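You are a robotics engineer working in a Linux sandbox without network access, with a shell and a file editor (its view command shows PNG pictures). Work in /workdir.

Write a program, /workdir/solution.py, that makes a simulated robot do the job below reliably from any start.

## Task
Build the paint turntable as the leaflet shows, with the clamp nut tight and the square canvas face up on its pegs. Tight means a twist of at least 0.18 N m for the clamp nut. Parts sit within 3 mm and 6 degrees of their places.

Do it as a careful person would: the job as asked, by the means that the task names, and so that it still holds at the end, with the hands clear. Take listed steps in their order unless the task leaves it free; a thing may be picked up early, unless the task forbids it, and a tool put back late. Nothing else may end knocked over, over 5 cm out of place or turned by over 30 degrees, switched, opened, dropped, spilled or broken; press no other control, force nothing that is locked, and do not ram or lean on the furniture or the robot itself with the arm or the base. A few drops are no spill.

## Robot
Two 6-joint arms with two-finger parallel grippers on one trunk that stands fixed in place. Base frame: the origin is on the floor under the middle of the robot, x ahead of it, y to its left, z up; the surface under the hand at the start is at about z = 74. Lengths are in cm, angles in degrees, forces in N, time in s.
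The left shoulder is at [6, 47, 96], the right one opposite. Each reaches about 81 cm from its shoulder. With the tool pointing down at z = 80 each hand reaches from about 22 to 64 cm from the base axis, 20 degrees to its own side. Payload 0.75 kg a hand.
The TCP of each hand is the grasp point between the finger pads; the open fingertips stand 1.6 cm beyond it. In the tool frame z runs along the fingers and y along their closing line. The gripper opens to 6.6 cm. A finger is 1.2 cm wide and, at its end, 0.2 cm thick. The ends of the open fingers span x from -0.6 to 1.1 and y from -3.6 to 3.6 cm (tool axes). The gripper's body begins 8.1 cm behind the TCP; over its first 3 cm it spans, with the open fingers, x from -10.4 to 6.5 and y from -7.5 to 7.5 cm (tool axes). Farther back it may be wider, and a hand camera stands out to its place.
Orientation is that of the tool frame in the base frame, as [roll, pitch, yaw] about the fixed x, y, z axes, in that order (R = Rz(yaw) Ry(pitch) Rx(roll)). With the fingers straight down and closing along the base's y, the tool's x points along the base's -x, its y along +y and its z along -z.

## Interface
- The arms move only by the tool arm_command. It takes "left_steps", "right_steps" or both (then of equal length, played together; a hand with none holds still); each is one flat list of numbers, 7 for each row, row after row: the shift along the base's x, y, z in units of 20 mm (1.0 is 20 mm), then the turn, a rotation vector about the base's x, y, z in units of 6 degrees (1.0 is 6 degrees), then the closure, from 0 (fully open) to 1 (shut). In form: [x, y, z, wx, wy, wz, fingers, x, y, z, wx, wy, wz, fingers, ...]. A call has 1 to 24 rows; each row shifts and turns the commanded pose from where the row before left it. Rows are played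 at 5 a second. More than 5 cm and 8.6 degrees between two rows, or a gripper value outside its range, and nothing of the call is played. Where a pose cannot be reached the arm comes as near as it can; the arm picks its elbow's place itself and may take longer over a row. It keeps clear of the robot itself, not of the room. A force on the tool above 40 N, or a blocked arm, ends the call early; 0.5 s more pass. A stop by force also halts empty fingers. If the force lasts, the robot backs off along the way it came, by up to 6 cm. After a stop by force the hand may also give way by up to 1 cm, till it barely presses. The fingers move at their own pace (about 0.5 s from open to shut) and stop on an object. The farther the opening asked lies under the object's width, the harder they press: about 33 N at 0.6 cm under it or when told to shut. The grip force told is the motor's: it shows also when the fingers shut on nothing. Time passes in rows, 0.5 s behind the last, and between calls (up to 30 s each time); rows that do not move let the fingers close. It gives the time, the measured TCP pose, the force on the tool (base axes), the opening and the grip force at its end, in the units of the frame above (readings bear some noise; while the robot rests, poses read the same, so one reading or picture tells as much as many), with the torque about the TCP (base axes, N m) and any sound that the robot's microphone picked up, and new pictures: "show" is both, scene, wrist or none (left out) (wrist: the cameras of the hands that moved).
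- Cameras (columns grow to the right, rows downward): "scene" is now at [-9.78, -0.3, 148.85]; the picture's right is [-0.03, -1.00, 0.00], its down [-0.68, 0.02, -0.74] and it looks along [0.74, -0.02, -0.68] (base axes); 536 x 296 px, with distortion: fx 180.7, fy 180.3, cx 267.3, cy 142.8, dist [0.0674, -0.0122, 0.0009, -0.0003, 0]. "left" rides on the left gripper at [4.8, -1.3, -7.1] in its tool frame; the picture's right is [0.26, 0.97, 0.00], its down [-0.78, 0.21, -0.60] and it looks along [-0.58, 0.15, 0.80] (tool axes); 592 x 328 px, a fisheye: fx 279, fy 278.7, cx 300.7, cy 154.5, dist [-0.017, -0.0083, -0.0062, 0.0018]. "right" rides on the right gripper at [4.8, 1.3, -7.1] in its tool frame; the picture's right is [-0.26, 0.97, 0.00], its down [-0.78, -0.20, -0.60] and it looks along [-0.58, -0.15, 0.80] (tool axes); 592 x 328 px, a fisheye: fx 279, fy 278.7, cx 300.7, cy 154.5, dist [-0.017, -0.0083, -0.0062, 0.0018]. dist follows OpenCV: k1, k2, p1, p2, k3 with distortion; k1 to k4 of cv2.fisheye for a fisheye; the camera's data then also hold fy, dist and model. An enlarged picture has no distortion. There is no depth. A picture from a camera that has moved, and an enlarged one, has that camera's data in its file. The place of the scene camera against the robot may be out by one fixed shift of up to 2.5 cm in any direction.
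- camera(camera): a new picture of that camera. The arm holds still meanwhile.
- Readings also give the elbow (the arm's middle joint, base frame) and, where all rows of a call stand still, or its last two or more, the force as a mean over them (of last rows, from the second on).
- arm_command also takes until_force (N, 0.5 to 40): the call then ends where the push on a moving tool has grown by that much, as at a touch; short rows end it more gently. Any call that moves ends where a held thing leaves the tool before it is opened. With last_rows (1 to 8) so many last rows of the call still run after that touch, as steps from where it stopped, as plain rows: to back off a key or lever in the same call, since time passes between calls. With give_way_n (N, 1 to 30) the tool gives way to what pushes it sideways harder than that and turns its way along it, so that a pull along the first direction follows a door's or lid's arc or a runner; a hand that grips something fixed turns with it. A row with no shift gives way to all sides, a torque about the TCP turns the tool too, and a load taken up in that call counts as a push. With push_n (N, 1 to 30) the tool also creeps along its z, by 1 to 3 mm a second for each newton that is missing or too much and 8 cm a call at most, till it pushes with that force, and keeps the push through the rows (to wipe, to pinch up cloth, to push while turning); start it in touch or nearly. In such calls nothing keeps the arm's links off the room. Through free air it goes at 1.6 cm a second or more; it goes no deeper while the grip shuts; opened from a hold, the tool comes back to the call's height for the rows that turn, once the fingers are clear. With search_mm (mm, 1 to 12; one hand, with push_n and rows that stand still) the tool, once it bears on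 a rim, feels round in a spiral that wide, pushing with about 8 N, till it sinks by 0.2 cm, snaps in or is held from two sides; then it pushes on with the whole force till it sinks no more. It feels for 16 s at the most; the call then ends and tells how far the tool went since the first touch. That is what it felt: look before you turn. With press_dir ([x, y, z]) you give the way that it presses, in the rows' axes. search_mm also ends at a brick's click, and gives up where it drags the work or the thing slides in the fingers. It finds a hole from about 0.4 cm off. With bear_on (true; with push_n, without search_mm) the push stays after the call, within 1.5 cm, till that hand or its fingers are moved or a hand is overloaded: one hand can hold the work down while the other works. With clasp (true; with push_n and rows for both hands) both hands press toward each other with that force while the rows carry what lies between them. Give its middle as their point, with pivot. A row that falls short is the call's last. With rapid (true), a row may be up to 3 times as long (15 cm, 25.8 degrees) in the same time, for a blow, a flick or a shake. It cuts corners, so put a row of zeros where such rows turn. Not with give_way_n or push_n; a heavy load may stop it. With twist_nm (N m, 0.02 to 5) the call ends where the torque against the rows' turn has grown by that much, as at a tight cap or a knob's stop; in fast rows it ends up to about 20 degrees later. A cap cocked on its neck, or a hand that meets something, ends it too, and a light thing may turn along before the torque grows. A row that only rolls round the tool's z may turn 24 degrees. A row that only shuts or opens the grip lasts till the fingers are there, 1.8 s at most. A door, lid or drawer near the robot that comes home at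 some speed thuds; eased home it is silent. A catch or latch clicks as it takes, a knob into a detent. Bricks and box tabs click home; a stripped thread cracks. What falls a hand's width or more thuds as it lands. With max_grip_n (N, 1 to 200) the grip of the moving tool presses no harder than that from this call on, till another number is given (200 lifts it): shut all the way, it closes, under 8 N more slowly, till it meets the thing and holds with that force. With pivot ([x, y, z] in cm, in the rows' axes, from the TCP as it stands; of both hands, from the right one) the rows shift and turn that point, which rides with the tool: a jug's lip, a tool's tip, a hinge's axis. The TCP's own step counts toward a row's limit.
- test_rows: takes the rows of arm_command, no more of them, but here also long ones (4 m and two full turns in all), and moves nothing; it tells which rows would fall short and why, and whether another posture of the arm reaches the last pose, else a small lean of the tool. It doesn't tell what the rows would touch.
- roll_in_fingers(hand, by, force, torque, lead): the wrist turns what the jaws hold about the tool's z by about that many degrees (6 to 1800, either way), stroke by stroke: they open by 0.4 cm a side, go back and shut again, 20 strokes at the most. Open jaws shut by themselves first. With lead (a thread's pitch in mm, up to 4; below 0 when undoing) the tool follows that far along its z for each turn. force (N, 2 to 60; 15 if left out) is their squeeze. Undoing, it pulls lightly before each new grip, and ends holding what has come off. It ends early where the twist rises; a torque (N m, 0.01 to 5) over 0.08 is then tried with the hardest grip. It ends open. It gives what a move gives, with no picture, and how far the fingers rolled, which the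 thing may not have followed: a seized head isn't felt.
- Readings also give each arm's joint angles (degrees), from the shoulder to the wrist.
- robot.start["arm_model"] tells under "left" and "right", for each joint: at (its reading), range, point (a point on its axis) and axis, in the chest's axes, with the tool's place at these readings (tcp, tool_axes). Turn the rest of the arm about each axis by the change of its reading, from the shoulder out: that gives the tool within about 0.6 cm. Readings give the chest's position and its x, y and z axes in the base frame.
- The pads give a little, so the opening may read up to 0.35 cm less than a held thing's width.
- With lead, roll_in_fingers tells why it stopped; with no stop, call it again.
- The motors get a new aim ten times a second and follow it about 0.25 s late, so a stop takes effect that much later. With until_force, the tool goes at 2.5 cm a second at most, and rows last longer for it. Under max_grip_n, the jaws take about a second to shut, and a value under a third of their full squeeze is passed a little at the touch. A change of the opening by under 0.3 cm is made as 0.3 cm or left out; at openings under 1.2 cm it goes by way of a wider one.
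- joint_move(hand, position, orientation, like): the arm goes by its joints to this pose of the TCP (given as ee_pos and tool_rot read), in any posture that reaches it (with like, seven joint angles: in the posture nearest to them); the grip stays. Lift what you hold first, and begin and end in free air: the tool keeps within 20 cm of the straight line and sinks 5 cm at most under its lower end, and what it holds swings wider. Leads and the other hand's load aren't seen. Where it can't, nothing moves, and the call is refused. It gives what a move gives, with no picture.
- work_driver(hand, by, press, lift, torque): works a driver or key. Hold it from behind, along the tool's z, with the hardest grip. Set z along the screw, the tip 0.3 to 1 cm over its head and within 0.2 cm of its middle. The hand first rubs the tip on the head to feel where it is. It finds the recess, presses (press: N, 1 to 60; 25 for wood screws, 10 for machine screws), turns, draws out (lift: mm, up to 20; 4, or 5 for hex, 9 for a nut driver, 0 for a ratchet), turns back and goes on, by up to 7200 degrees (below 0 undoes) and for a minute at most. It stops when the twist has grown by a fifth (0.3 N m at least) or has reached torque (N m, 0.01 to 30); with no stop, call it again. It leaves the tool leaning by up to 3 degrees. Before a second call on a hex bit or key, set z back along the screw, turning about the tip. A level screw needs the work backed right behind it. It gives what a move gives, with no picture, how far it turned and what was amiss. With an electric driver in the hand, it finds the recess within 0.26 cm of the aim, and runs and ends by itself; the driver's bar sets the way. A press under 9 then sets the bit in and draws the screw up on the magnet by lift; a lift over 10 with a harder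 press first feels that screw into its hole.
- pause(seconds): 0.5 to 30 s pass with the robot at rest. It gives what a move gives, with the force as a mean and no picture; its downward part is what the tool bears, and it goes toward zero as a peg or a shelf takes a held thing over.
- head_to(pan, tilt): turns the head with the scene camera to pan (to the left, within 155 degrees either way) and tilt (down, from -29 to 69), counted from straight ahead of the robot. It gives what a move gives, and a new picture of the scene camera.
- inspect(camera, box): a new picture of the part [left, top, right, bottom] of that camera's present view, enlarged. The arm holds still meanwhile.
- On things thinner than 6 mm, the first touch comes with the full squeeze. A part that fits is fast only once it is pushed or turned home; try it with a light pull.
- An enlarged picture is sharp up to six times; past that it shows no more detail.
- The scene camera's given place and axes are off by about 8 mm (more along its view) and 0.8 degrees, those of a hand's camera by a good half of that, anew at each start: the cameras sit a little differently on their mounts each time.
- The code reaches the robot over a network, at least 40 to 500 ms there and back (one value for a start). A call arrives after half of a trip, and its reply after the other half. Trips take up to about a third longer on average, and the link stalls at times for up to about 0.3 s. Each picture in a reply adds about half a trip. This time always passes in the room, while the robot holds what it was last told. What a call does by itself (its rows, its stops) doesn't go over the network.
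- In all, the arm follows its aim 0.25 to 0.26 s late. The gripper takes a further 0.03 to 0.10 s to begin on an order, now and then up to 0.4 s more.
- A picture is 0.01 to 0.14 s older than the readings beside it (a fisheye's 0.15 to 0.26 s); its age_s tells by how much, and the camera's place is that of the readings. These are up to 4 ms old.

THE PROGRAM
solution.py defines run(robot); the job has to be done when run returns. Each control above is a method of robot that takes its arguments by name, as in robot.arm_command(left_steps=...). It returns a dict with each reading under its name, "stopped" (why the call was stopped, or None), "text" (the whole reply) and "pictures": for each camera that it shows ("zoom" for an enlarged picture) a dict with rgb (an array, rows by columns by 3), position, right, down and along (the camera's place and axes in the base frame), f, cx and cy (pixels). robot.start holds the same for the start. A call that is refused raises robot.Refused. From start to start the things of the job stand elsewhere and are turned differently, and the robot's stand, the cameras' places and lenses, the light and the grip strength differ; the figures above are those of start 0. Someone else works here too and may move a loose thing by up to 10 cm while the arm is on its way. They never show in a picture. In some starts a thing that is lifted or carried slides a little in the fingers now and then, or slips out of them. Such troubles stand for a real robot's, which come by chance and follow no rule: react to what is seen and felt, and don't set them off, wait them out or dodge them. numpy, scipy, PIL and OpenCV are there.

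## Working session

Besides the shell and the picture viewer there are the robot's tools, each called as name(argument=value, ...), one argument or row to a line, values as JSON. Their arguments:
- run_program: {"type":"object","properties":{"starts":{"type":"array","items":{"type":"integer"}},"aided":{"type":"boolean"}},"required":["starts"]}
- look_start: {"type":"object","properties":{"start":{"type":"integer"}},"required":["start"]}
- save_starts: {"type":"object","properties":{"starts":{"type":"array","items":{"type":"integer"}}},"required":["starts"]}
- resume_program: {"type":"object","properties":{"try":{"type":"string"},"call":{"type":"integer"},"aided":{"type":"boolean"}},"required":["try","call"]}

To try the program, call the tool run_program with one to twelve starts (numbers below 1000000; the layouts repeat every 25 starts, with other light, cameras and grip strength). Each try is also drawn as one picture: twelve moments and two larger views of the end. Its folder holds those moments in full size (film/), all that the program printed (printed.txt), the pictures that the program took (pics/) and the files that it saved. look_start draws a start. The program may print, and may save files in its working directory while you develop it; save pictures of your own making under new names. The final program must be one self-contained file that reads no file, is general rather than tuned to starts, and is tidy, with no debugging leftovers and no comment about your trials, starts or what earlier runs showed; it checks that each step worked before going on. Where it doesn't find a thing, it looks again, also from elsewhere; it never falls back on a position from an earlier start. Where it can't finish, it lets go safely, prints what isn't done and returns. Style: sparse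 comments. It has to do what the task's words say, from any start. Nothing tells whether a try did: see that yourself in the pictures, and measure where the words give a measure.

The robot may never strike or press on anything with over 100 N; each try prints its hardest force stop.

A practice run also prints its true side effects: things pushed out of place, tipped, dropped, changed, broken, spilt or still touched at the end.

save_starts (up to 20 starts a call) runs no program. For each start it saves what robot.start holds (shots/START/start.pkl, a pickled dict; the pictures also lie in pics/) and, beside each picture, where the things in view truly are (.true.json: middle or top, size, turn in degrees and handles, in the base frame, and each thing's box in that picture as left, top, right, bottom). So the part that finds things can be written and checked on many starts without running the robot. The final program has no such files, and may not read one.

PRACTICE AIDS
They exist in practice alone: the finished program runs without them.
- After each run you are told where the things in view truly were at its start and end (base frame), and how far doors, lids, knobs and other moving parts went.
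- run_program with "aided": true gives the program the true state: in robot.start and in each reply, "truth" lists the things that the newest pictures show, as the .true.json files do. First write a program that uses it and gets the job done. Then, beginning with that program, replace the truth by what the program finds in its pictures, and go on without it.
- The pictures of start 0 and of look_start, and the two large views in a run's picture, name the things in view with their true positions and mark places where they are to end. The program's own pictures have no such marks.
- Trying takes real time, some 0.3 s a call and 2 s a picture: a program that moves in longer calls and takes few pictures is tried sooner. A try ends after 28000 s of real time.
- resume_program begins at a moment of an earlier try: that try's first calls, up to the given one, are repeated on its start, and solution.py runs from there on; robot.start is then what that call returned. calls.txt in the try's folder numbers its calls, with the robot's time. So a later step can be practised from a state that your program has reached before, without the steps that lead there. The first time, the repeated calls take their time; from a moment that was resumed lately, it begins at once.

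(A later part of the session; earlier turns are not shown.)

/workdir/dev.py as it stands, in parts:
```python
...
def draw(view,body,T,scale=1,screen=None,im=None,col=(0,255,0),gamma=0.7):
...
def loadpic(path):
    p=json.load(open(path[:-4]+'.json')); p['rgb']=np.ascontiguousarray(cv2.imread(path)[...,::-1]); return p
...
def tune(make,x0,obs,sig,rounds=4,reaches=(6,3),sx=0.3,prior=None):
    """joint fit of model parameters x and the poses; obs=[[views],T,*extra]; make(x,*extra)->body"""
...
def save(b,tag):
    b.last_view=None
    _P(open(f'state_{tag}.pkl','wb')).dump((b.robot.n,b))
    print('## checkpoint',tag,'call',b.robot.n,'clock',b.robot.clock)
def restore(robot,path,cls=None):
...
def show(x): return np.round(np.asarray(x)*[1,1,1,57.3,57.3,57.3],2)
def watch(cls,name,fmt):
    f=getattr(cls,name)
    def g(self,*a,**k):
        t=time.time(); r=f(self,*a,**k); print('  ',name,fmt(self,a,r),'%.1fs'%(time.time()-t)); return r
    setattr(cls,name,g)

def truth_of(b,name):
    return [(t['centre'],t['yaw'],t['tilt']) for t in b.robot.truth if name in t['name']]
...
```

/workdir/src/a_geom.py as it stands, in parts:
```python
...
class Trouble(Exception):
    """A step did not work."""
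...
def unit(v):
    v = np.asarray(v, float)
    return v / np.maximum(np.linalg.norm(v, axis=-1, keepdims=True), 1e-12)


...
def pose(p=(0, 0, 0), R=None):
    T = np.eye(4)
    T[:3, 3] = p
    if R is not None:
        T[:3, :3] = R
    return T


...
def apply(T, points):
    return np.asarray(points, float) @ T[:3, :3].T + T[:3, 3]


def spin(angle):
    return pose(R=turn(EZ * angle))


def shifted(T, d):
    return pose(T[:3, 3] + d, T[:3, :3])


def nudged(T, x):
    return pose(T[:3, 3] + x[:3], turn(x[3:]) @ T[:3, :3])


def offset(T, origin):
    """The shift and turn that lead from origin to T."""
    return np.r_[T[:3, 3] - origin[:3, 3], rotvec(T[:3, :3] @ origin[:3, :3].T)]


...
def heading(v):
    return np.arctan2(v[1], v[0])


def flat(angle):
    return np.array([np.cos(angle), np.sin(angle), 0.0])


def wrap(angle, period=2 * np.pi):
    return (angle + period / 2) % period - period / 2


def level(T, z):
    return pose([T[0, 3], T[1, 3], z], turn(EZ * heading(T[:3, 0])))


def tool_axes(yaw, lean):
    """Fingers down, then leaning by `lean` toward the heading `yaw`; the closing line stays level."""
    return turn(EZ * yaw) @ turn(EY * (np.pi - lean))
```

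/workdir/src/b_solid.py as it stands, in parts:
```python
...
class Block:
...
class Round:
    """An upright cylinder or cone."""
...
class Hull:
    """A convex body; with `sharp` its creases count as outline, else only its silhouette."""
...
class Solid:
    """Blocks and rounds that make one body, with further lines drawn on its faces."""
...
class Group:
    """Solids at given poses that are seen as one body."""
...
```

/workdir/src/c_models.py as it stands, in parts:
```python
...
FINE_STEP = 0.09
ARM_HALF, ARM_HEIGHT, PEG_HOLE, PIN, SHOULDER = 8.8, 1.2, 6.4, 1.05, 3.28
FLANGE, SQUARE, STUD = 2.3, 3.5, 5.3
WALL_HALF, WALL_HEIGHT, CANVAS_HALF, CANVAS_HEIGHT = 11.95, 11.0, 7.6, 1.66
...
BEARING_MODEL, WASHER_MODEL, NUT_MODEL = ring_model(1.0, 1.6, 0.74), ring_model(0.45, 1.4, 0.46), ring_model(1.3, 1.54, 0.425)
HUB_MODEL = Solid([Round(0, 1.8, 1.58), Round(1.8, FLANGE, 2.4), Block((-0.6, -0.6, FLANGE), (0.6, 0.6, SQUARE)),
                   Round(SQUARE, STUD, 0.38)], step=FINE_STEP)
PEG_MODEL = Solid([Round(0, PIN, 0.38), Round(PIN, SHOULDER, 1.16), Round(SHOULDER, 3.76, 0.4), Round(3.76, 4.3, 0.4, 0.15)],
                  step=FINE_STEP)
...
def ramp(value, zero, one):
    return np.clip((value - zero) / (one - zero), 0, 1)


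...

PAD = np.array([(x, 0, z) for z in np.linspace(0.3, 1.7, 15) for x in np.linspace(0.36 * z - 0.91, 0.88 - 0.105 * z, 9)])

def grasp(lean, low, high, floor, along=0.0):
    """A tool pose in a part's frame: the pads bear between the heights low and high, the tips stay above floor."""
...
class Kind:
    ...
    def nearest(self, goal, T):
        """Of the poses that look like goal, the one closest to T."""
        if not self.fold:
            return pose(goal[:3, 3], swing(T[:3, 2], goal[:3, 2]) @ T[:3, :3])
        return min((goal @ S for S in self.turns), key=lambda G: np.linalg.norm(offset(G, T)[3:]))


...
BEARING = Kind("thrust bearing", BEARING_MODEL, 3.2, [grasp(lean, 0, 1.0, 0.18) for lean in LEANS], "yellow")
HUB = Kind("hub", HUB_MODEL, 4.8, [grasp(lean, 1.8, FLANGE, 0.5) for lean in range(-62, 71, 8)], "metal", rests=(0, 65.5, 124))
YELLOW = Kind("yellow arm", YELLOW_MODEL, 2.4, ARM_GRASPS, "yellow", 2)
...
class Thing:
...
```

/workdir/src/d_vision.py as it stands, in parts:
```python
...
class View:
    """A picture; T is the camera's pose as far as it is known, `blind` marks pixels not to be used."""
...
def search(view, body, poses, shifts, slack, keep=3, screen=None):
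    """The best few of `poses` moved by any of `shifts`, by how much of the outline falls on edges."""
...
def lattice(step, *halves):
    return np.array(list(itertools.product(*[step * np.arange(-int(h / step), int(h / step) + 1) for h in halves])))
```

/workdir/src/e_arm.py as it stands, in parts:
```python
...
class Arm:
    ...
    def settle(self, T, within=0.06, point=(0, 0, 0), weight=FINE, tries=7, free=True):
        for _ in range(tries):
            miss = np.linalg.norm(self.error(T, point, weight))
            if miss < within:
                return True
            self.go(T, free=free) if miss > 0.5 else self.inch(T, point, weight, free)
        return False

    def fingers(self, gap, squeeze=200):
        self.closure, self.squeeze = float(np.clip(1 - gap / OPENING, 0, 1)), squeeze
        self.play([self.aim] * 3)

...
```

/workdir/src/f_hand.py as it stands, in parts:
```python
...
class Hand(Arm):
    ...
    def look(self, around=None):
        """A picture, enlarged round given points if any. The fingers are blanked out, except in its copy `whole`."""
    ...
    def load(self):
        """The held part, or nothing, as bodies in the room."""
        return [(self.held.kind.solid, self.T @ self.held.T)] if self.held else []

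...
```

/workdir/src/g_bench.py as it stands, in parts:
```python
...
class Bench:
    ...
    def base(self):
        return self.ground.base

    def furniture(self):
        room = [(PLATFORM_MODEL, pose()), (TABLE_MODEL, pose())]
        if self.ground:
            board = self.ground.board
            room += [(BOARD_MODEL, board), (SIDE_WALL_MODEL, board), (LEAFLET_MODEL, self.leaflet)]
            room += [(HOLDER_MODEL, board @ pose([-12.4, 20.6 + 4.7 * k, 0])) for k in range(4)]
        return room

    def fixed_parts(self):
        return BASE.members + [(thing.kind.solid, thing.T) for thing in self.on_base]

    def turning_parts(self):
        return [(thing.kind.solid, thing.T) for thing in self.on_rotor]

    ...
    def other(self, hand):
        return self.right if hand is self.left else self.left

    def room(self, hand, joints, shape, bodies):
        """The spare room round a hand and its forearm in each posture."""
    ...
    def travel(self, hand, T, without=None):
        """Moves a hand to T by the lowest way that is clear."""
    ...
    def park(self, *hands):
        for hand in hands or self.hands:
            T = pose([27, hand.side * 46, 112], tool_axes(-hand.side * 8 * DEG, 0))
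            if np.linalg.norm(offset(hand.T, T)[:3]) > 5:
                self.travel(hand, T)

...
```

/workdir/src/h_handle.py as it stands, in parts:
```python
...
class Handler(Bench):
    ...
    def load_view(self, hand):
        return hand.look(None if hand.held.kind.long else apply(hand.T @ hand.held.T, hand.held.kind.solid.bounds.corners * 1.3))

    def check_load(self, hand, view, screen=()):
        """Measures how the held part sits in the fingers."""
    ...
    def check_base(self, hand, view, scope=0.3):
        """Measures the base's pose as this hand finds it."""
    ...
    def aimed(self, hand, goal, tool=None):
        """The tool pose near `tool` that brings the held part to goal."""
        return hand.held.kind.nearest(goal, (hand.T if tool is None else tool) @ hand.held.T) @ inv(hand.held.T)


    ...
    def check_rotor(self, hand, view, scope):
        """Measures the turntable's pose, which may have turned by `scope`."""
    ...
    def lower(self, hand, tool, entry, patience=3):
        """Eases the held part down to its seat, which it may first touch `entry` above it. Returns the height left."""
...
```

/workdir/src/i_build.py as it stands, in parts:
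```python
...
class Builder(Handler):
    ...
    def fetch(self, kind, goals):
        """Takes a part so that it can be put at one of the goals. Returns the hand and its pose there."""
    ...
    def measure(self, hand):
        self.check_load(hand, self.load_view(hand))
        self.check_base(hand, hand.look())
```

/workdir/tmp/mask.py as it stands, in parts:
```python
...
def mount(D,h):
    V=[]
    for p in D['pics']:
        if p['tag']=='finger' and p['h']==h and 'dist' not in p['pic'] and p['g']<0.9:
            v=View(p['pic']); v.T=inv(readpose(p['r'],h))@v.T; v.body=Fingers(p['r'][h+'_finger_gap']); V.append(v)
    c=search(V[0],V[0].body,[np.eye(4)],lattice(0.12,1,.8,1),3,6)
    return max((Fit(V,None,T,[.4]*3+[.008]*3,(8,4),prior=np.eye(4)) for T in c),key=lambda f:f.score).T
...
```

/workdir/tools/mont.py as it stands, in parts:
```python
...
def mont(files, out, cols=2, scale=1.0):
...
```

View /workdir/tmp/m.png

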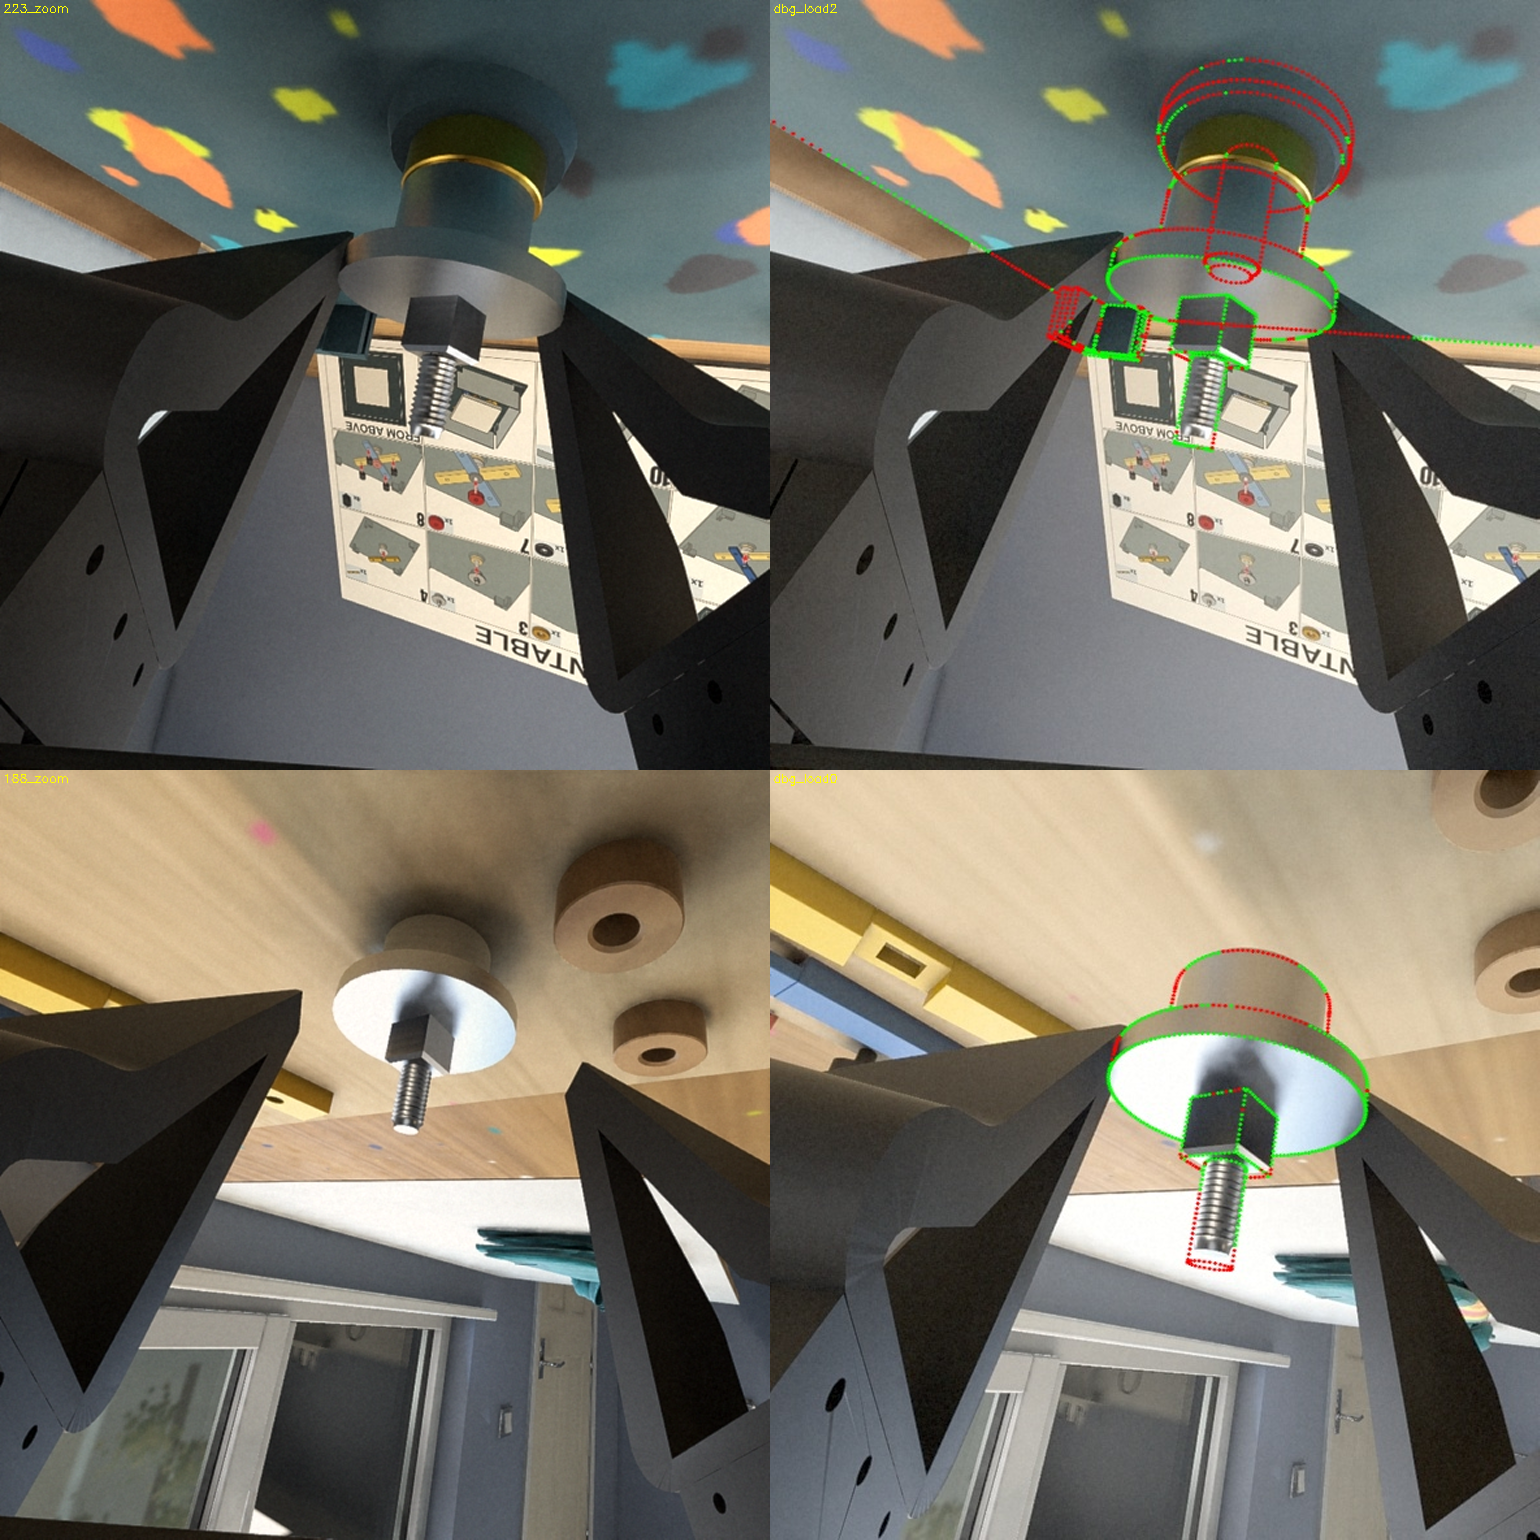

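```bash
cd /workdir && cat >> dev.py <<'E'
def keep(view,tag,*bodies,scale=1):
    w=copy.copy(getattr(view,'whole',view)); w.maps={}; w.whole=None
    im=draw(view,None,None,scale)
    for s,T in bodies: draw(w,s,T,scale,im=im)
    cv2.imwrite(f'dbg_{tag}.jpg',im); w.tone=None; w.body=None
    pickle.dump((w.__dict__,[T for s,T in bodies]),open(f'view_{tag}.pkl','wb'))
def loadview(path):
    d,Ts=pickle.load(open(path,'rb')); v=View.__new__(View); v.__dict__.update(d)
    v.tone=cv2.GaussianBlur(np.float32(255)*(v.rgb.astype(np.float32)/255)**np.float32(0.7),(0,0),0.8); v.whole=v
    return v,Ts
class _Fake:
    start={}; Refused=Exception
def offline(path,cls=None): return restore(_Fake(),path,cls)
E
python3 - <<'E'
import json,glob
for f in glob.glob('/workdir/shots/0/pics/*scene*.true.json'):
    for t in json.load(open(f))['things']: print({k:v for k,v in t.items() if k not in('box',)})
E
cat > tmp/v1.py <<'E'
import sys; sys.path.insert(0,'/workdir')
from dev import *
b=offline('runs/041_start0/state_hublow.pkl'); h=b.left
v=View(loadpic('runs/041_start0/pics/223_zoom.png')); v.T=h.T@h.mount@inv(h.told)@v.T
print(h.gap, inv(b.base)@v.T)
T=h.T@h.held.T
T2=pose(apply(b.base,[0,0,2.8]),T[:3,:3])
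im=draw(v,HUB_MODEL,T2,2); draw(v,BEARING_MODEL,b.base@pose(EZ*1.8),2,im=im)
cv2.imwrite('tmp/m.png',im[50:750,400:1000])
E
python3 tmp/v1.py
```

```text
{'name': 'thrust bearing', 'centre': [30.4, 17.9, 75.4], 'size': [3.2, 3.2, 1.0], 'yaw': 171.0, 'tilt': 0, 'foot_top_z': [74.9, 75.9]}
{'name': 'turntable hub', 'centre': [40.3, 24.5, 77.5], 'size': [4.8, 4.8, 5.3], 'yaw': -90.0, 'tilt': 0, 'foot_top_z': [74.9, 80.2]}
{'name': 'turntable arm', 'centre': [51.3, 28.6, 75.5], 'size': [17.6, 2.4, 1.2], 'yaw': -80.0, 'tilt': 0, 'foot_top_z': [74.9, 76.1]}
{'name': 'turntable arm', 'centre': [56.8, 26.0, 75.5], 'size': [17.6, 2.4, 1.2], 'yaw': -90.0, 'tilt': 0, 'foot_top_z': [74.9, 76.1]}
{'name': 'thick washer', 'centre': [43.8, 15.3, 75.1], 'size': [2.8, 2.8, 0.5], 'yaw': 20.0, 'tilt': 0, 'foot_top_z': [74.9, 75.4]}
{'name': 'canvas peg', 'centre': [40.2, 19.5, 77.0], 'size': [2.3, 2.3, 4.3], 'yaw': -88.0, 'tilt': 0, 'foot_top_z': [74.9, 79.2]}
{'name': 'canvas peg', 'centre': [61.5, 31.9, 77.0], 'size': [2.3, 2.3, 4.3], 'yaw': -167.0, 'tilt': 0, 'foot_top_z': [74.9, 79.2]}
{'name': 'canvas peg', 'centre': [48.7, 14.2, 77.0], 'size': [2.3, 2.3, 4.3], 'yaw': -155.0, 'tilt': 0, 'foot_top_z': [74.9, 79.2]}
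{'name': 'canvas peg', 'centre': [29.1, 27.6, 77.0], 'size': [2.3, 2.3, 4.3], 'yaw': 117.0, 'tilt': 0, 'foot_top_z': [74.9, 79.2]}
{'name': 'square canvas', 'centre': [45.8, -41.6, 82.5], 'size': [15.2, 15.2, 1.7], 'yaw': -90.0, 'tilt': 90, 'foot_top_z': [74.9, 90.1]}
{'name': 'splash wall', 'centre': [45.8, -21.9, 80.4], 'size': [23.9, 0.3, 11.0], 'yaw': 0.0, 'tilt': 2, 'foot_top_z': [74.9, 85.9]}
{'name': 'splash wall', 'centre': [45.8, -26.4, 80.4], 'size': [23.9, 0.3, 11.0], 'yaw': 0.0, 'tilt': 2, 'foot_top_z': [74.9, 85.9]}
{'name': 'splash wall', 'centre': [45.8, -30.9, 80.4], 'size': [23.9, 0.3, 11.0], 'yaw': 0.0, 'tilt': 2, 'foot_top_z': [74.9, 85.9]}
{'name': 'splash wall', 'centre': [45.8, -35.4, 80.4], 'size': [23.9, 0.3, 11.0], 'yaw': 0.0, 'tilt': 2, 'foot_top_z': [74.9, 85.9]}
{'name': 'clamp nut', 'centre': [63.6, 27.0, 75.2], 'size': [3.2, 3.2, 1.3], 'yaw': 63.0, 'tilt': 24, 'foot_top_z': [73.8, 76.7]}
{'name': 'turntable base', 'centre': [45.8, -4.0, 77.2], 'size': [29.0, 29.0, 4.6], 'yaw': -90.0, 'tilt': 0, 'foot_top_z': [74.9, 79.5]}
4.64 [[ 0.33  0.27  0.9  -8.66]
 [ 0.93  0.09 -0.37  3.48]
 [-0.18  0.96 -0.22  8.49]
 [ 0.    0.    0.    1.  ]]
```

View /workdir/tmp/m.png

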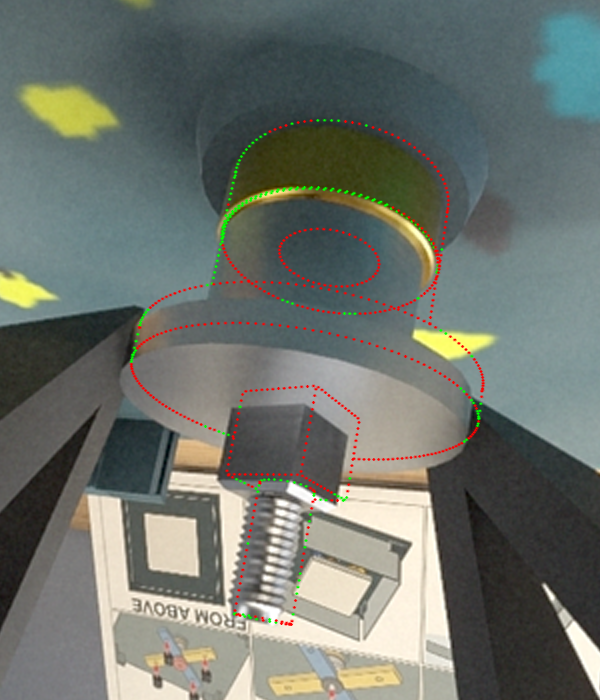

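```bash
cd /workdir && cat > tmp/v1.py <<'E'
import sys; sys.path.insert(0,'/workdir')
from dev import *
b=offline('runs/041_start0/state_hublow.pkl'); h=b.left
v=View(loadpic('runs/041_start0/pics/223_zoom.png')); v.T=h.T@h.mount@inv(h.told)@v.T
T=h.T@h.held.T
def frust(a,z0,b_,z1): return Hull([(s*r,t*r,z) for r,z in((a,z0),(b_,z1)) for s in(-1,1) for t in(-1,1)],True)
def make(x,*ex):
    rc,z1,z2,sq,z3,z4,sq2,rs,z5,rt=x
    p=[Round(0,z1,rc),Round(z1,z2,2.4),Block((-sq,-sq,z2),(sq,sq,z3)),frust(sq,z3,sq2,z4),Round(z4,z5,rs),Round(z5,5.3,rs,rt)]
    if ex: p+=[Round(-1,0,1.6)]
    return Solid(p,step=0.05)
x0=[1.48,2.0,2.5,0.6,3.55,3.68,0.47,0.39,5.15,0.29]
T2=pose(apply(b.base,[0,0,2.8]),T[:3,:3]); v.ex=(1,)
obs=[[[v],shifted(T2,[-0.0,-0.1,0]),1]]
for n in (194,196,203):
    u=View(loadpic(f'runs/041_start0/pics/{n}_zoom.png'))
    u.T=pose(v.T[:3,3],v.T[:3,:3]); 
    F=max((Fit([u],make(x0),S,[.5,.5,.5,.1,.1,.2],(14,6)) for S in search(u,make(x0),[T2],lattice(0.15,1,1,1),4,4)),key=lambda f:f.score); print(F.score)
    obs.append([[u],F.T])
x=tune(make,x0,obs,[.3,.3,.3,.05,.05,.1],rounds=5,reaches=(8,4),sx=0.1)
print(inv(b.base)@obs[0][1])
ims=[]
for i,o in enumerate(obs):
    cv2.imwrite(f'tmp/t{i}.png',draw(o[0][0],make(x,*o[2:]),o[1],2)[50:800,400:1000]); ims.append(f'tmp/t{i}.png')
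mont(ims[:3],'tmp/m.png',3,1)
E
python3 tmp/v1.py
```

```text
0.7430665251935564
0.7195761170070581
0.734074583503787
x [1.495, 1.936, 2.491, 0.6, 3.535, 3.651, 0.497, 0.371, 5.118, 0.26] 
sd [0.002, 0.003, 0.002, 0.001, 0.002, 0.003, 0.005, 0.002, 0.003, 0.007] 
score 0.8043745820053414
[[ 0.24  0.97  0.    0.02]
 [-0.97  0.24 -0.   -0.12]
 [-0.   -0.    1.    2.86]
 [ 0.    0.    0.    1.  ]]
```

View /workdir/tmp/m.png

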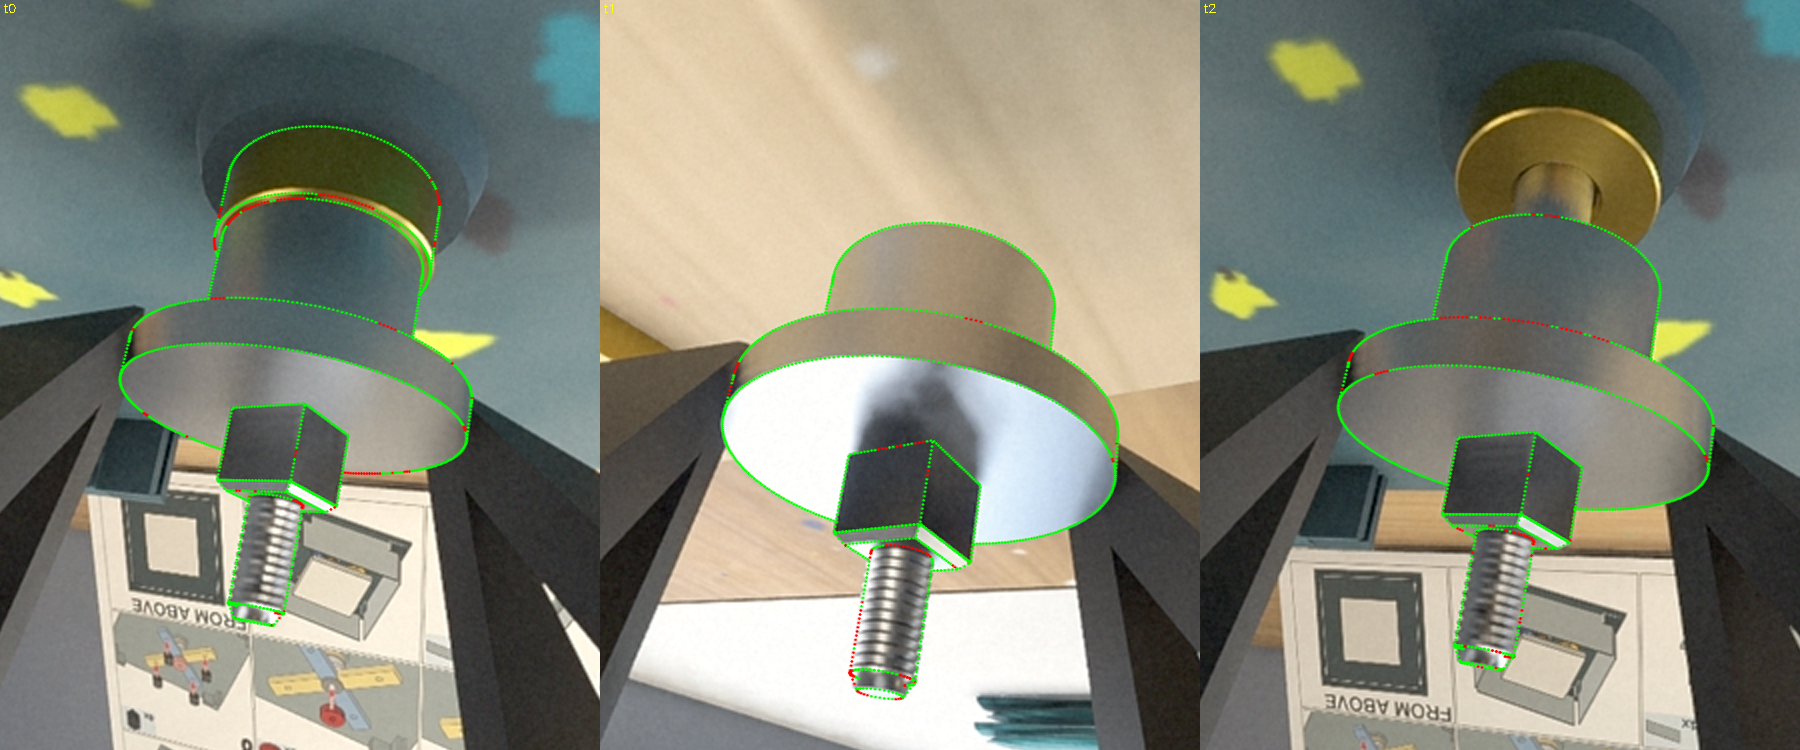

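```bash
cd /workdir && python3 - <<'E'
s=open('src/c_models.py').read()
s=s.replace("FLANGE, SQUARE, STUD = 2.3, 3.5, 5.3","FLANGE, SQUARE, STUD = 2.5, 3.65, 5.3")
a=s.index("HUB_MODEL = "); b=s.index("PEG_MODEL = ")
s=s[:a]+'''HUB_MODEL = Solid([Round(0, 1.95, 1.5), Round(1.95, FLANGE, 2.4), Round(SQUARE, 5.13, 0.375), Round(5.13, STUD, 0.375, 0.26)],
                  step=FINE_STEP)
SQUARE_MODEL = Solid([Hull([(x * half, y * half, z) for half, z in ((0.6, FLANGE), (0.6, 3.53), (0.49, SQUARE))
                            for x in (-1, 1) for y in (-1, 1)], True)], step=0.05)
'''+s[b:]
s=s.replace('[grasp(lean, 1.8, FLANGE, 0.5) for lean in range(-62, 71, 8)], "metal", rests=(0, 65.5, 124))','[grasp(lean, 1.95, FLANGE, 0.5) for lean in range(-62, 71, 8)], "metal", rests=(0, 65.3, 127))')
open('src/c_models.py','w').write(s)
s=open('src/g_bench.py').read()
s=s.replace("        return [(thing.kind.solid, thing.T) for thing in self.on_rotor]","        return [(thing.kind.solid, thing.T) for thing in self.on_rotor] + [(SQUARE_MODEL, pose())] * (len(self.on_rotor) == 1)")
open('src/g_bench.py','w').write(s)
E
cat >> src/i_build.py <<'E'

    def bring(self, hand, tool, goal, entry):
        """Carries the held part over its seat `goal()`, measures both, and lowers it."""
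        tool = self.aimed(hand, goal(), tool)
        self.travel(hand, shifted(tool, EZ * (entry + 1.6)))
        self.measure(hand)
        tool = self.aimed(hand, goal(), tool)
        hand.settle(shifted(tool, EZ * (entry + 0.6)), 0.12, hand.held.T[:3, 3])
        self.measure(hand)
        return self.aimed(hand, goal(), tool)

    def let_go(self, hand, spare=0.9):
        kind, hand.held = hand.held.kind, None
        hand.fingers(kind.width + spare)
        hand.go(shifted(hand.T, unit(EZ - 2 * hand.T[:3, 2]) * 4), step=1.5, free=False)
E
cat > solution.py <<'E'
import sys,time; sys.path.insert(0,'/workdir')
from dev import *
def run(robot):
    b=restore(robot,'/workdir/runs/041_start0/state_hublow.pkl',Builder)
    watch(Handler,'check_load',lambda s,a,r:'%.2f'%r+str(show(offset(a[0].held.T,pose()))))
    watch(Handler,'check_base',lambda s,a,r:'%.2f'%r+str(show(offset(s.base,s.ground.board))))
    watch(Handler,'check_rotor',lambda s,a,r:'%.2f'%r+str(show(offset(s.rotor,pose()))))
    watch(Handler,'spot',lambda s,a,r:str(r)+' %.2f'%a[1].score+str(a[1].T[:3,3]))
    watch(Arm,'inch',lambda s,a,r:str(show(offset(s.T,a[0])))+str(s.T[2,3].round(2)))
    h=b.left; b.let_go(h); b.on_rotor.append(Thing(HUB,pose()))
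    b.check_base(h,h.look()); b.check_rotor(h,h.look(apply(b.base@b.rotor,HUB_MODEL.bounds.corners)),45*DEG); print(truth_of(b,'hub'))
    keep(b.last_view,'rotor',(Group(b.turning_parts()),b.base@b.rotor))
    b.rotor=level(b.rotor,2.8); b.rotor[:2,3]=0
    save(b,'hub')
    seats=[pose(EZ*FLANGE)@spin(k*np.pi/2) for k in range(2)]
    h,tool=b.fetch(YELLOW,[b.base@b.rotor@S for S in seats]); keep(b.last_view,'load0',(YELLOW.solid,h.T@h.held.T))
    S=min(seats,key=lambda S:np.abs(offset(YELLOW.nearest(b.base@b.rotor@S,tool@h.held.T),tool@h.held.T)[3:]).sum())
    goal=lambda: b.base@b.rotor@S
    tool=b.bring(h,tool,goal,STUD-FLANGE); keep(b.last_view,'load1',(YELLOW.solid,h.T@h.held.T),(Group(b.turning_parts()),b.base@b.rotor))
    v=h.look(apply(h.T@h.held.T,lattice(2.5,2.5,2.5,2.5))); keep(v,'load1z',(YELLOW.solid,h.T@h.held.T),(Group(b.turning_parts()),b.base@b.rotor))
    b.tool=tool; b.S=S; save(b,'yhover')
    print('left',b.lower(h,tool,1.2))
    b.check_load(h,b.load_view(h)); keep(b.last_view,'load2',(YELLOW.solid,h.T@h.held.T))
    print(truth_of(b,'arm'),inv(b.base)@h.T@h.held.T)
    save(b,'ylow')
E
```

```text
(no output)
```

resume_program(
  try="041_start0",
  call=182,
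  aided=true,
)

```text
start 0: the program ran to its end; ended at 380 s after 45 calls; force stops 0; side effects: spin low is still touched; picture: runs/042_start0/film.png
truly, at the start (base frame, cm): thrust bearing middle [30.4, 17.9, 75.4], turned 171.0 degrees; turntable hub middle [40.3, 24.5, 77.5], turned -90.0 degrees; turntable arm middle [51.3, 28.6, 75.5], turned -80.0 degrees; turntable arm middle [56.8, 26.0, 75.5], turned -90.0 degrees; thick washer middle [43.8, 15.3, 75.1], turned 20.0 degrees; canvas peg middle [40.2, 19.5, 77.0], turned -88.0 degrees; canvas peg middle [61.5, 31.9, 77.0], turned -167.0 degrees; canvas peg middle [48.7, 14.2, 77.0], turned -155.0 degrees; canvas peg middle [29.1, 27.6, 77.0], turned 117.0 degrees; square canvas middle [45.8, -41.6, 82.5], turned -90.0 degrees; splash wall middle [45.8, -21.9, 80.4], turned 0.0 degrees; splash wall middle [45.8, -26.4, 80.4], turned 0.0 degrees; splash wall middle [45.8, -30.9, 80.4], turned 0.0 degrees; splash wall middle [45.8, -35.4, 80.4], turned 0.0 degrees; clamp nut middle [63.6, 27.0, 75.2], turned 63.0 degrees; turntable base middle [45.8, -4.0, 77.2], turned -90.0 degrees
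truly, at the end (base frame, cm): thrust bearing middle [45.8, -4.0, 77.2], turned 135.0 degrees; turntable hub middle [45.8, -4.0, 80.3], turned -166.0 degrees; turntable arm middle [45.9, -4.0, 80.9], turned -76.0 degrees; turntable arm middle [56.8, 26.0, 75.5], turned -90.0 degrees; thick washer middle [43.8, 15.3, 75.1], turned 20.0 degrees; canvas peg middle [40.2, 19.5, 77.0], turned -88.0 degrees; canvas peg middle [48.7, 14.2, 77.0], turned -156.0 degrees; canvas peg middle [29.1, 27.6, 77.0], turned 117.0 degrees; square canvas middle [45.8, -41.6, 82.5], turned -90.0 degrees; splash wall middle [45.8, -21.8, 80.4], turned 0.0 degrees; splash wall middle [45.8, -26.3, 80.4], turned 0.0 degrees; splash wall middle [45.8, -30.8, 80.4], turned 0.0 degrees; splash wall middle [45.8, -35.3, 80.4], turned 0.0 degrees; turntable base middle [45.8, -4.0, 77.2], turned -90.0 degrees; turntable board middle [45.8, -4.0, 75.4], turned -90.0 degrees; turntable leaflet middle [80.5, -6.2, 87.3], turned -88.0 degrees
   check_base 0.73[ 0.05 -0.21  0.2   0.16 -0.31 -0.09] 0.3s
   check_rotor 0.70[ 0.18 -0.05  2.86 -0.13  0.11 14.01] 0.3s
[([45.8, -4.1, 80.3], -166.0, 0)]
## checkpoint hub call 186 clock 316.6
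plan 1.6867220269815628 left 25.921401653331305 [-3.24  0.    2.02]
   spot True 0.75[50.95 28.81 74.83] 1.1s
   spot True 0.69[51.08 28.68 74.86] 1.0s
   inch [0.06 0.17 0.05 0.15 0.01 0.56]76.95 5.9s
   inch [ 0.06  0.17  0.05  0.19 -0.09  0.51]76.95 7.7s
   inch [ 0.07  0.16  0.05  0.25 -0.1   0.75]76.95 6.6s
   inch [ 0.05  0.17  0.05  0.32 -0.1   0.77]76.95 6.0s
   check_load 0.79[  -2.07   -0.06    3.2  -174.74   -0.85   38.72] 0.2s
   check_load 0.87[  -1.99   -0.09    3.16 -173.65   -0.5    38.94] 0.1s
   check_base 0.70[ 0.01 -0.15  0.1   0.39 -0.06  0.09] 0.3s
   inch [ 0.14  0.02  0.1  -0.21 -0.05 -0.04]85.83 1.3s
   inch [ 0.   -0.    0.11 -0.31  0.4  -0.12]85.84 1.3s
   check_load 0.88[  -2.01   -0.08    3.2  -173.51   -0.3    38.83] 0.1s
   check_base 0.66[ 0.05 -0.17  0.08  0.25 -0.05  0.08] 0.2s
## checkpoint yhover call 208 clock 350.4
   inch [ 0.11 -0.12  0.15 -0.49  0.1  -0.07]85.78 1.6s
   inch [ 0.06 -0.02 -0.   -0.13  0.2  -0.19]85.7 1.5s
   inch [ 0.11 -0.08  0.13 -0.43  0.   -0.19]85.61 1.5s
   inch [ 0.    0.02 -0.06 -0.28  0.25 -0.16]85.47 1.6s
   inch [ 0.   -0.06  0.15 -0.59  0.1  -0.32]85.41 1.5s
   inch [ 0.01  0.14 -0.2  -0.42  0.02  0.03]84.97 1.4s
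   inch [-0.04  0.06 -0.13 -0.61  0.04 -0.08]84.77 1.4s
   inch [-0.02  0.02  0.04 -0.96 -0.16 -0.07]84.62 1.4s
   inch [ 0.    0.1  -0.15 -1.07 -0.47  0.01]84.31 1.4s
   inch [-0.05  0.05 -0.21 -1.02 -0.28 -0.23]83.94 1.4s
   inch [-0.01  0.07 -0.16 -1.38 -0.64  0.11]83.61 1.4s
   inch [-0.07  0.05  0.   -0.27  0.37 -0.33]83.48 2.9s
   inch [-0.02  0.02 -0.07 -0.85  0.01 -0.16]83.2 4.2s
   inch [-0.02  0.03 -0.06 -1.01 -0.35 -0.17]82.97 4.9s
   inch [-0.01 -0.02  0.11 -1.18 -0.43  0.06]82.91 4.7s
   inch [ 0.   -0.    0.11 -1.03 -0.64  0.01]82.82 4.0s
   inch [-0.13 -0.01 -0.05 -0.79 -0.39  0.28]82.44 5.0s
   inch [-0.01 -0.04  0.16 -0.79 -0.95  0.24]82.34 5.1s
left 0.0704185445034824
   check_load 0.80[  -2.     -0.07    3.15 -174.1    -0.19   38.93] 0.1s
[([45.9, -4.0, 80.9], -76.0, 1), ([56.8, 26.0, 75.5], -90.0, 0)] [[-0.25 -0.97 -0.03 -0.  ]
 [ 0.97 -0.25  0.01  0.01]
 [-0.02 -0.02  1.    5.41]
 [ 0.    0.    0.    1.  ]]
## checkpoint ylow call 227 clock 379.8
```

```bash
cd /workdir && cat > head.py <<'E'
import sys,time; sys.path.insert(0,'/workdir')
from dev import *
def spy(inch=True):
    watch(Handler,'check_load',lambda s,a,r:'%.2f'%r+str(show(offset(a[0].held.T,pose()))))
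    watch(Handler,'check_base',lambda s,a,r:'%.2f'%r+str(show(offset(s.base,s.ground.board))))
    watch(Handler,'check_rotor',lambda s,a,r:'%.2f'%r+str(show(offset(s.rotor,pose()))))
    watch(Handler,'spot',lambda s,a,r:str(r)+' %.2f'%a[1].score+str(a[1].T[:3,3]))
    if inch: watch(Arm,'inch',lambda s,a,r:str(show(offset(s.T,a[0])))+str(s.T[2,3].round(2)))
def rotor(b,h,scope=10*DEG,tag=None):
    b.check_base(h,h.look()); b.check_rotor(h,h.look(),scope)
    if tag: keep(b.last_view,tag,(Group(b.turning_parts()),b.base@b.rotor))
    b.rotor=level(b.rotor,2.8); b.rotor[:2,3]=0
E
cat > solution.py <<'E'
import sys; sys.path.insert(0,'/workdir')
from head import *
def run(robot):
    b=restore(robot,'/workdir/runs/042_start0/state_ylow.pkl',Builder); spy()
    h=b.left; b.let_go(h); b.rotor=b.rotor@spin(heading(b.S[:3,0])); b.on_rotor.append(Thing(YELLOW,pose(EZ*FLANGE)))
    rotor(b,h,tag='y'); print(truth_of(b,'arm'))
    save(b,'yellow')
    for kind,S,e0,e1 in ((BLUE,pose(EZ*FLANGE)@spin(np.pi/2),2.2,0.6),(WASHER,pose(EZ*3.7),1.6,1.6)):
        goal=lambda: b.base@b.rotor@S
        h,tool=b.fetch(kind,[goal()]); keep(b.last_view,kind.name+'0',(kind.solid,h.T@h.held.T))
        tool=b.bring(h,tool,goal,e0); v=b.load_view(h); keep(v,kind.name+'1',(kind.solid,h.T@h.held.T),(Group(b.turning_parts()),b.base@b.rotor))
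        b.tool=tool; save(b,kind.name+'hover')
        print('left',b.lower(h,tool,e1))
        b.check_load(h,b.load_view(h)); keep(b.last_view,kind.name+'2',(kind.solid,h.T@h.held.T))
        print(inv(b.base)@h.T@h.held.T)
        b.let_go(h); b.on_rotor.append(Thing(kind,S)); rotor(b,h,tag=kind.name+'3'); print(truth_of(b,'arm'),truth_of(b,'washer'))
        save(b,kind.name)
E
```

```text
(no output)
```

resume_program(
  try="042_start0",
  call=227,
  aided=true,
)

```text
start 0: the program crashed; ended at 385 s after 4 calls; force stops 0; side effects: none; picture: runs/043_start0/film.png
truly, at the start (base frame, cm): thrust bearing middle [30.4, 17.9, 75.4], turned 171.0 degrees; turntable hub middle [40.3, 24.5, 77.5], turned -90.0 degrees; turntable arm middle [51.3, 28.6, 75.5], turned -80.0 degrees; turntable arm middle [56.8, 26.0, 75.5], turned -90.0 degrees; thick washer middle [43.8, 15.3, 75.1], turned 20.0 degrees; canvas peg middle [40.2, 19.5, 77.0], turned -88.0 degrees; canvas peg middle [61.5, 31.9, 77.0], turned -167.0 degrees; canvas peg middle [48.7, 14.2, 77.0], turned -155.0 degrees; canvas peg middle [29.1, 27.6, 77.0], turned 117.0 degrees; square canvas middle [45.8, -41.6, 82.5], turned -90.0 degrees; splash wall middle [45.8, -21.9, 80.4], turned 0.0 degrees; splash wall middle [45.8, -26.4, 80.4], turned 0.0 degrees; splash wall middle [45.8, -30.9, 80.4], turned 0.0 degrees; splash wall middle [45.8, -35.4, 80.4], turned 0.0 degrees; clamp nut middle [63.6, 27.0, 75.2], turned 63.0 degrees; turntable base middle [45.8, -4.0, 77.2], turned -90.0 degrees
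truly, at the end (base frame, cm): thrust bearing middle [45.8, -4.0, 77.2], turned 135.0 degrees; turntable hub middle [45.8, -4.0, 80.3], turned -166.0 degrees; turntable arm middle [45.9, -4.0, 80.8], turned -76.0 degrees; turntable arm middle [56.8, 26.0, 75.5], turned -90.0 degrees; thick washer middle [43.8, 15.3, 75.1], turned 20.0 degrees; canvas peg middle [40.2, 19.5, 77.0], turned -88.0 degrees; canvas peg middle [48.7, 14.2, 77.0], turned -156.0 degrees; canvas peg middle [29.1, 27.6, 77.0], turned 117.0 degrees; square canvas middle [45.8, -41.6, 82.5], turned -90.0 degrees; splash wall middle [45.8, -21.8, 80.4], turned 0.0 degrees; splash wall middle [45.8, -26.3, 80.4], turned 0.0 degrees; splash wall middle [45.8, -30.8, 80.4], turned 0.0 degrees; splash wall middle [45.8, -35.3, 80.4], turned 0.0 degrees; clamp nut middle [63.6, 27.0, 75.2], turned 63.0 degrees; turntable base middle [45.8, -4.0, 77.2], turned -90.0 degrees; turntable board middle [45.8, -4.0, 75.4], turned -90.0 degrees
   check_base 0.70[ 0.05 -0.18  0.11  0.21 -0.11  0.08] 0.6s
   check_rotor 0.78[  0.06   0.02   2.83  -0.36  -0.36 104.51] 0.2s
[([45.9, -4.0, 80.8], -76.0, 0), ([56.8, 26.0, 75.5], -90.0, 0)]
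## checkpoint yellow call 231 clock 383.6
Traceback (most recent call last):
  File "solution.py", line 10, in run
    h,tool=b.fetch(kind,[goal()]); keep(b.last_view,kind.name+'0',(kind.solid,h.T@h.held.T))
           ~~~~~~~^^^^^^^^^^^^^^^
  File "/workdir/src/i_build.py", line 21, in fetch
    print('plan', cost, hand.name, np.degrees(angle_between(tool[:3,2],-EZ)), G[:3,3])
                        ^^^^^^^^^
AttributeError: 'NoneType' object has no attribute 'name'
```

```bash
cd /workdir && cat >> src/i_build.py <<'E'

    def rotor_bodies(self, by=0.0):
        return [(solid, self.base @ self.rotor @ spin(by) @ T) for solid, T in self.turning_parts()]

    def shoves(self, hand, by):
        """Ways for shut fingers to push an arm round by an angle: cost, and tool poses from behind the arm to its end."""
        way, shape = np.sign(by), hand.shape(0.0)
        bare = shape * [1, 1, 1, 0]
        still = self.furniture() + [(thing.kind.solid, thing.T) for thing in self.things]
        still += [(solid, self.base @ T) for solid, T in self.fixed_parts()]
        arms = [heading(self.base[:3, :3] @ self.rotor[:3, :3] @ thing.T[:3, 0]) + side
                for thing in self.on_rotor if thing.kind.long for side in (0, np.pi)]
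        for arm, lean, swivel in itertools.product(arms, (0, 12, 24, 36), (0, -25, 25)):
            R = tool_axes(heading(self.base[:3, 3] - hand.shoulder) + swivel * DEG, lean * DEG)

            def tool(angle):
                return pose(apply(self.base, 5.0 * EZ) + 7.7 * flat(angle) - R @ FINGERTIP, R)

            ends = [hand.joints(tool(arm + by - way * a * DEG)) for a in range(42, 5, -2)]
            if max(hand.strain(ends[0]), hand.strain(ends[-1])) > 1:
                continue
            touching = self.room(hand, ends, bare, self.rotor_bodies(by)) < 0
            lag = (43 - 2 * touching.argmax()) * DEG
            turned = np.linspace(-way * 12 * DEG, by, int(abs(by) / (10 * DEG)) + 3)
            tools = [tool(arm + a - way * lag) for a in turned]
            joints = [hand.joints(T) for T in tools]
            strain = max(hand.strain(q) for q in joints + [hand.joints(shifted(tools[k], 6 * EZ)) for k in (0, -1)])
            if touching[0] or not touching.any() or strain > 1:
                continue
            spare = min(self.room(hand, joints, shape, still).min(), self.room(hand, joints[:1], shape, self.rotor_bodies())[0],
                        *[self.room(hand, [q], shape, self.rotor_bodies(a + way * 12 * DEG))[0] for q, a in zip(joints, turned)])
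            if spare > 0.2:
                yield 3 * strain + lean / 40 + 2 * ramp(spare, 1.0, 0.2) + 2 * lag, tools

    def sight_rotor(self, hand, scope):
        view = hand.look()
        self.check_base(hand, view)
        return self.check_rotor(hand, view, scope)

    def turn_to(self, angle, within, period=2 * np.pi):
        """Pushes the turntable round till its yellow arm points the given way."""
        for _ in range(9):
            by = wrap(angle - heading(self.rotor[:3, 0]), period)
            if abs(by) < within:
                return
            by = np.clip(by, -100 * DEG, 100 * DEG)
            options = [(*shove, hand) for hand in self.hands for shove in self.shoves(hand, by)]
            if not options:
                raise Trouble("no hand can push the turntable round")
            cost, tools, hand = min(options, key=lambda option: option[0])
            print('shove', np.degrees(by), hand.name, cost, len(options))
            self.park(self.other(hand))
            hand.closure = 1.0
            self.travel(hand, shifted(tools[0], 6 * EZ))
            hand.go(*tools, step=1.2, free=False)
            hand.go(nudged(tools[-1], 0.7 * offset(tools[-2], tools[-1])), shifted(tools[-2], 7 * EZ), step=1.5, free=False)
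            self.rotor = self.rotor @ spin(by)
            hand.fingers(OPENING)
            self.sight_rotor(hand, 44 * DEG)
        raise Trouble("the turntable does not stay where it is turned")
E
python3 - <<'E'
s=open('/workdir/src/c_models.py').read()
s=s.replace("PAD = np.array(","FINGERTIP = np.array([0.2, 0, 1.7])\nPAD = np.array(")
open('/workdir/src/c_models.py','w').write(s)
s=open('/workdir/solution.py').read()
a=s.index("    b=restore"); e=s.index("    for kind,S")
s=s[:a]+"""    b=restore(robot,'/workdir/runs/043_start0/state_yellow.pkl',Builder); spy()
    watch(Builder,'turn_to',lambda s,a,r:str(truth_of(s,'arm')))
    b.turn_to(heading(b.base[:3,3]-b.left.shoulder)+np.pi/2,5*DEG,np.pi); b.rotor=level(b.rotor,2.8); b.rotor[:2,3]=0; save(b,'turned')
"""+s[e:]
open('/workdir/solution.py','w').write(s)
E
```

```text
(no output)
```

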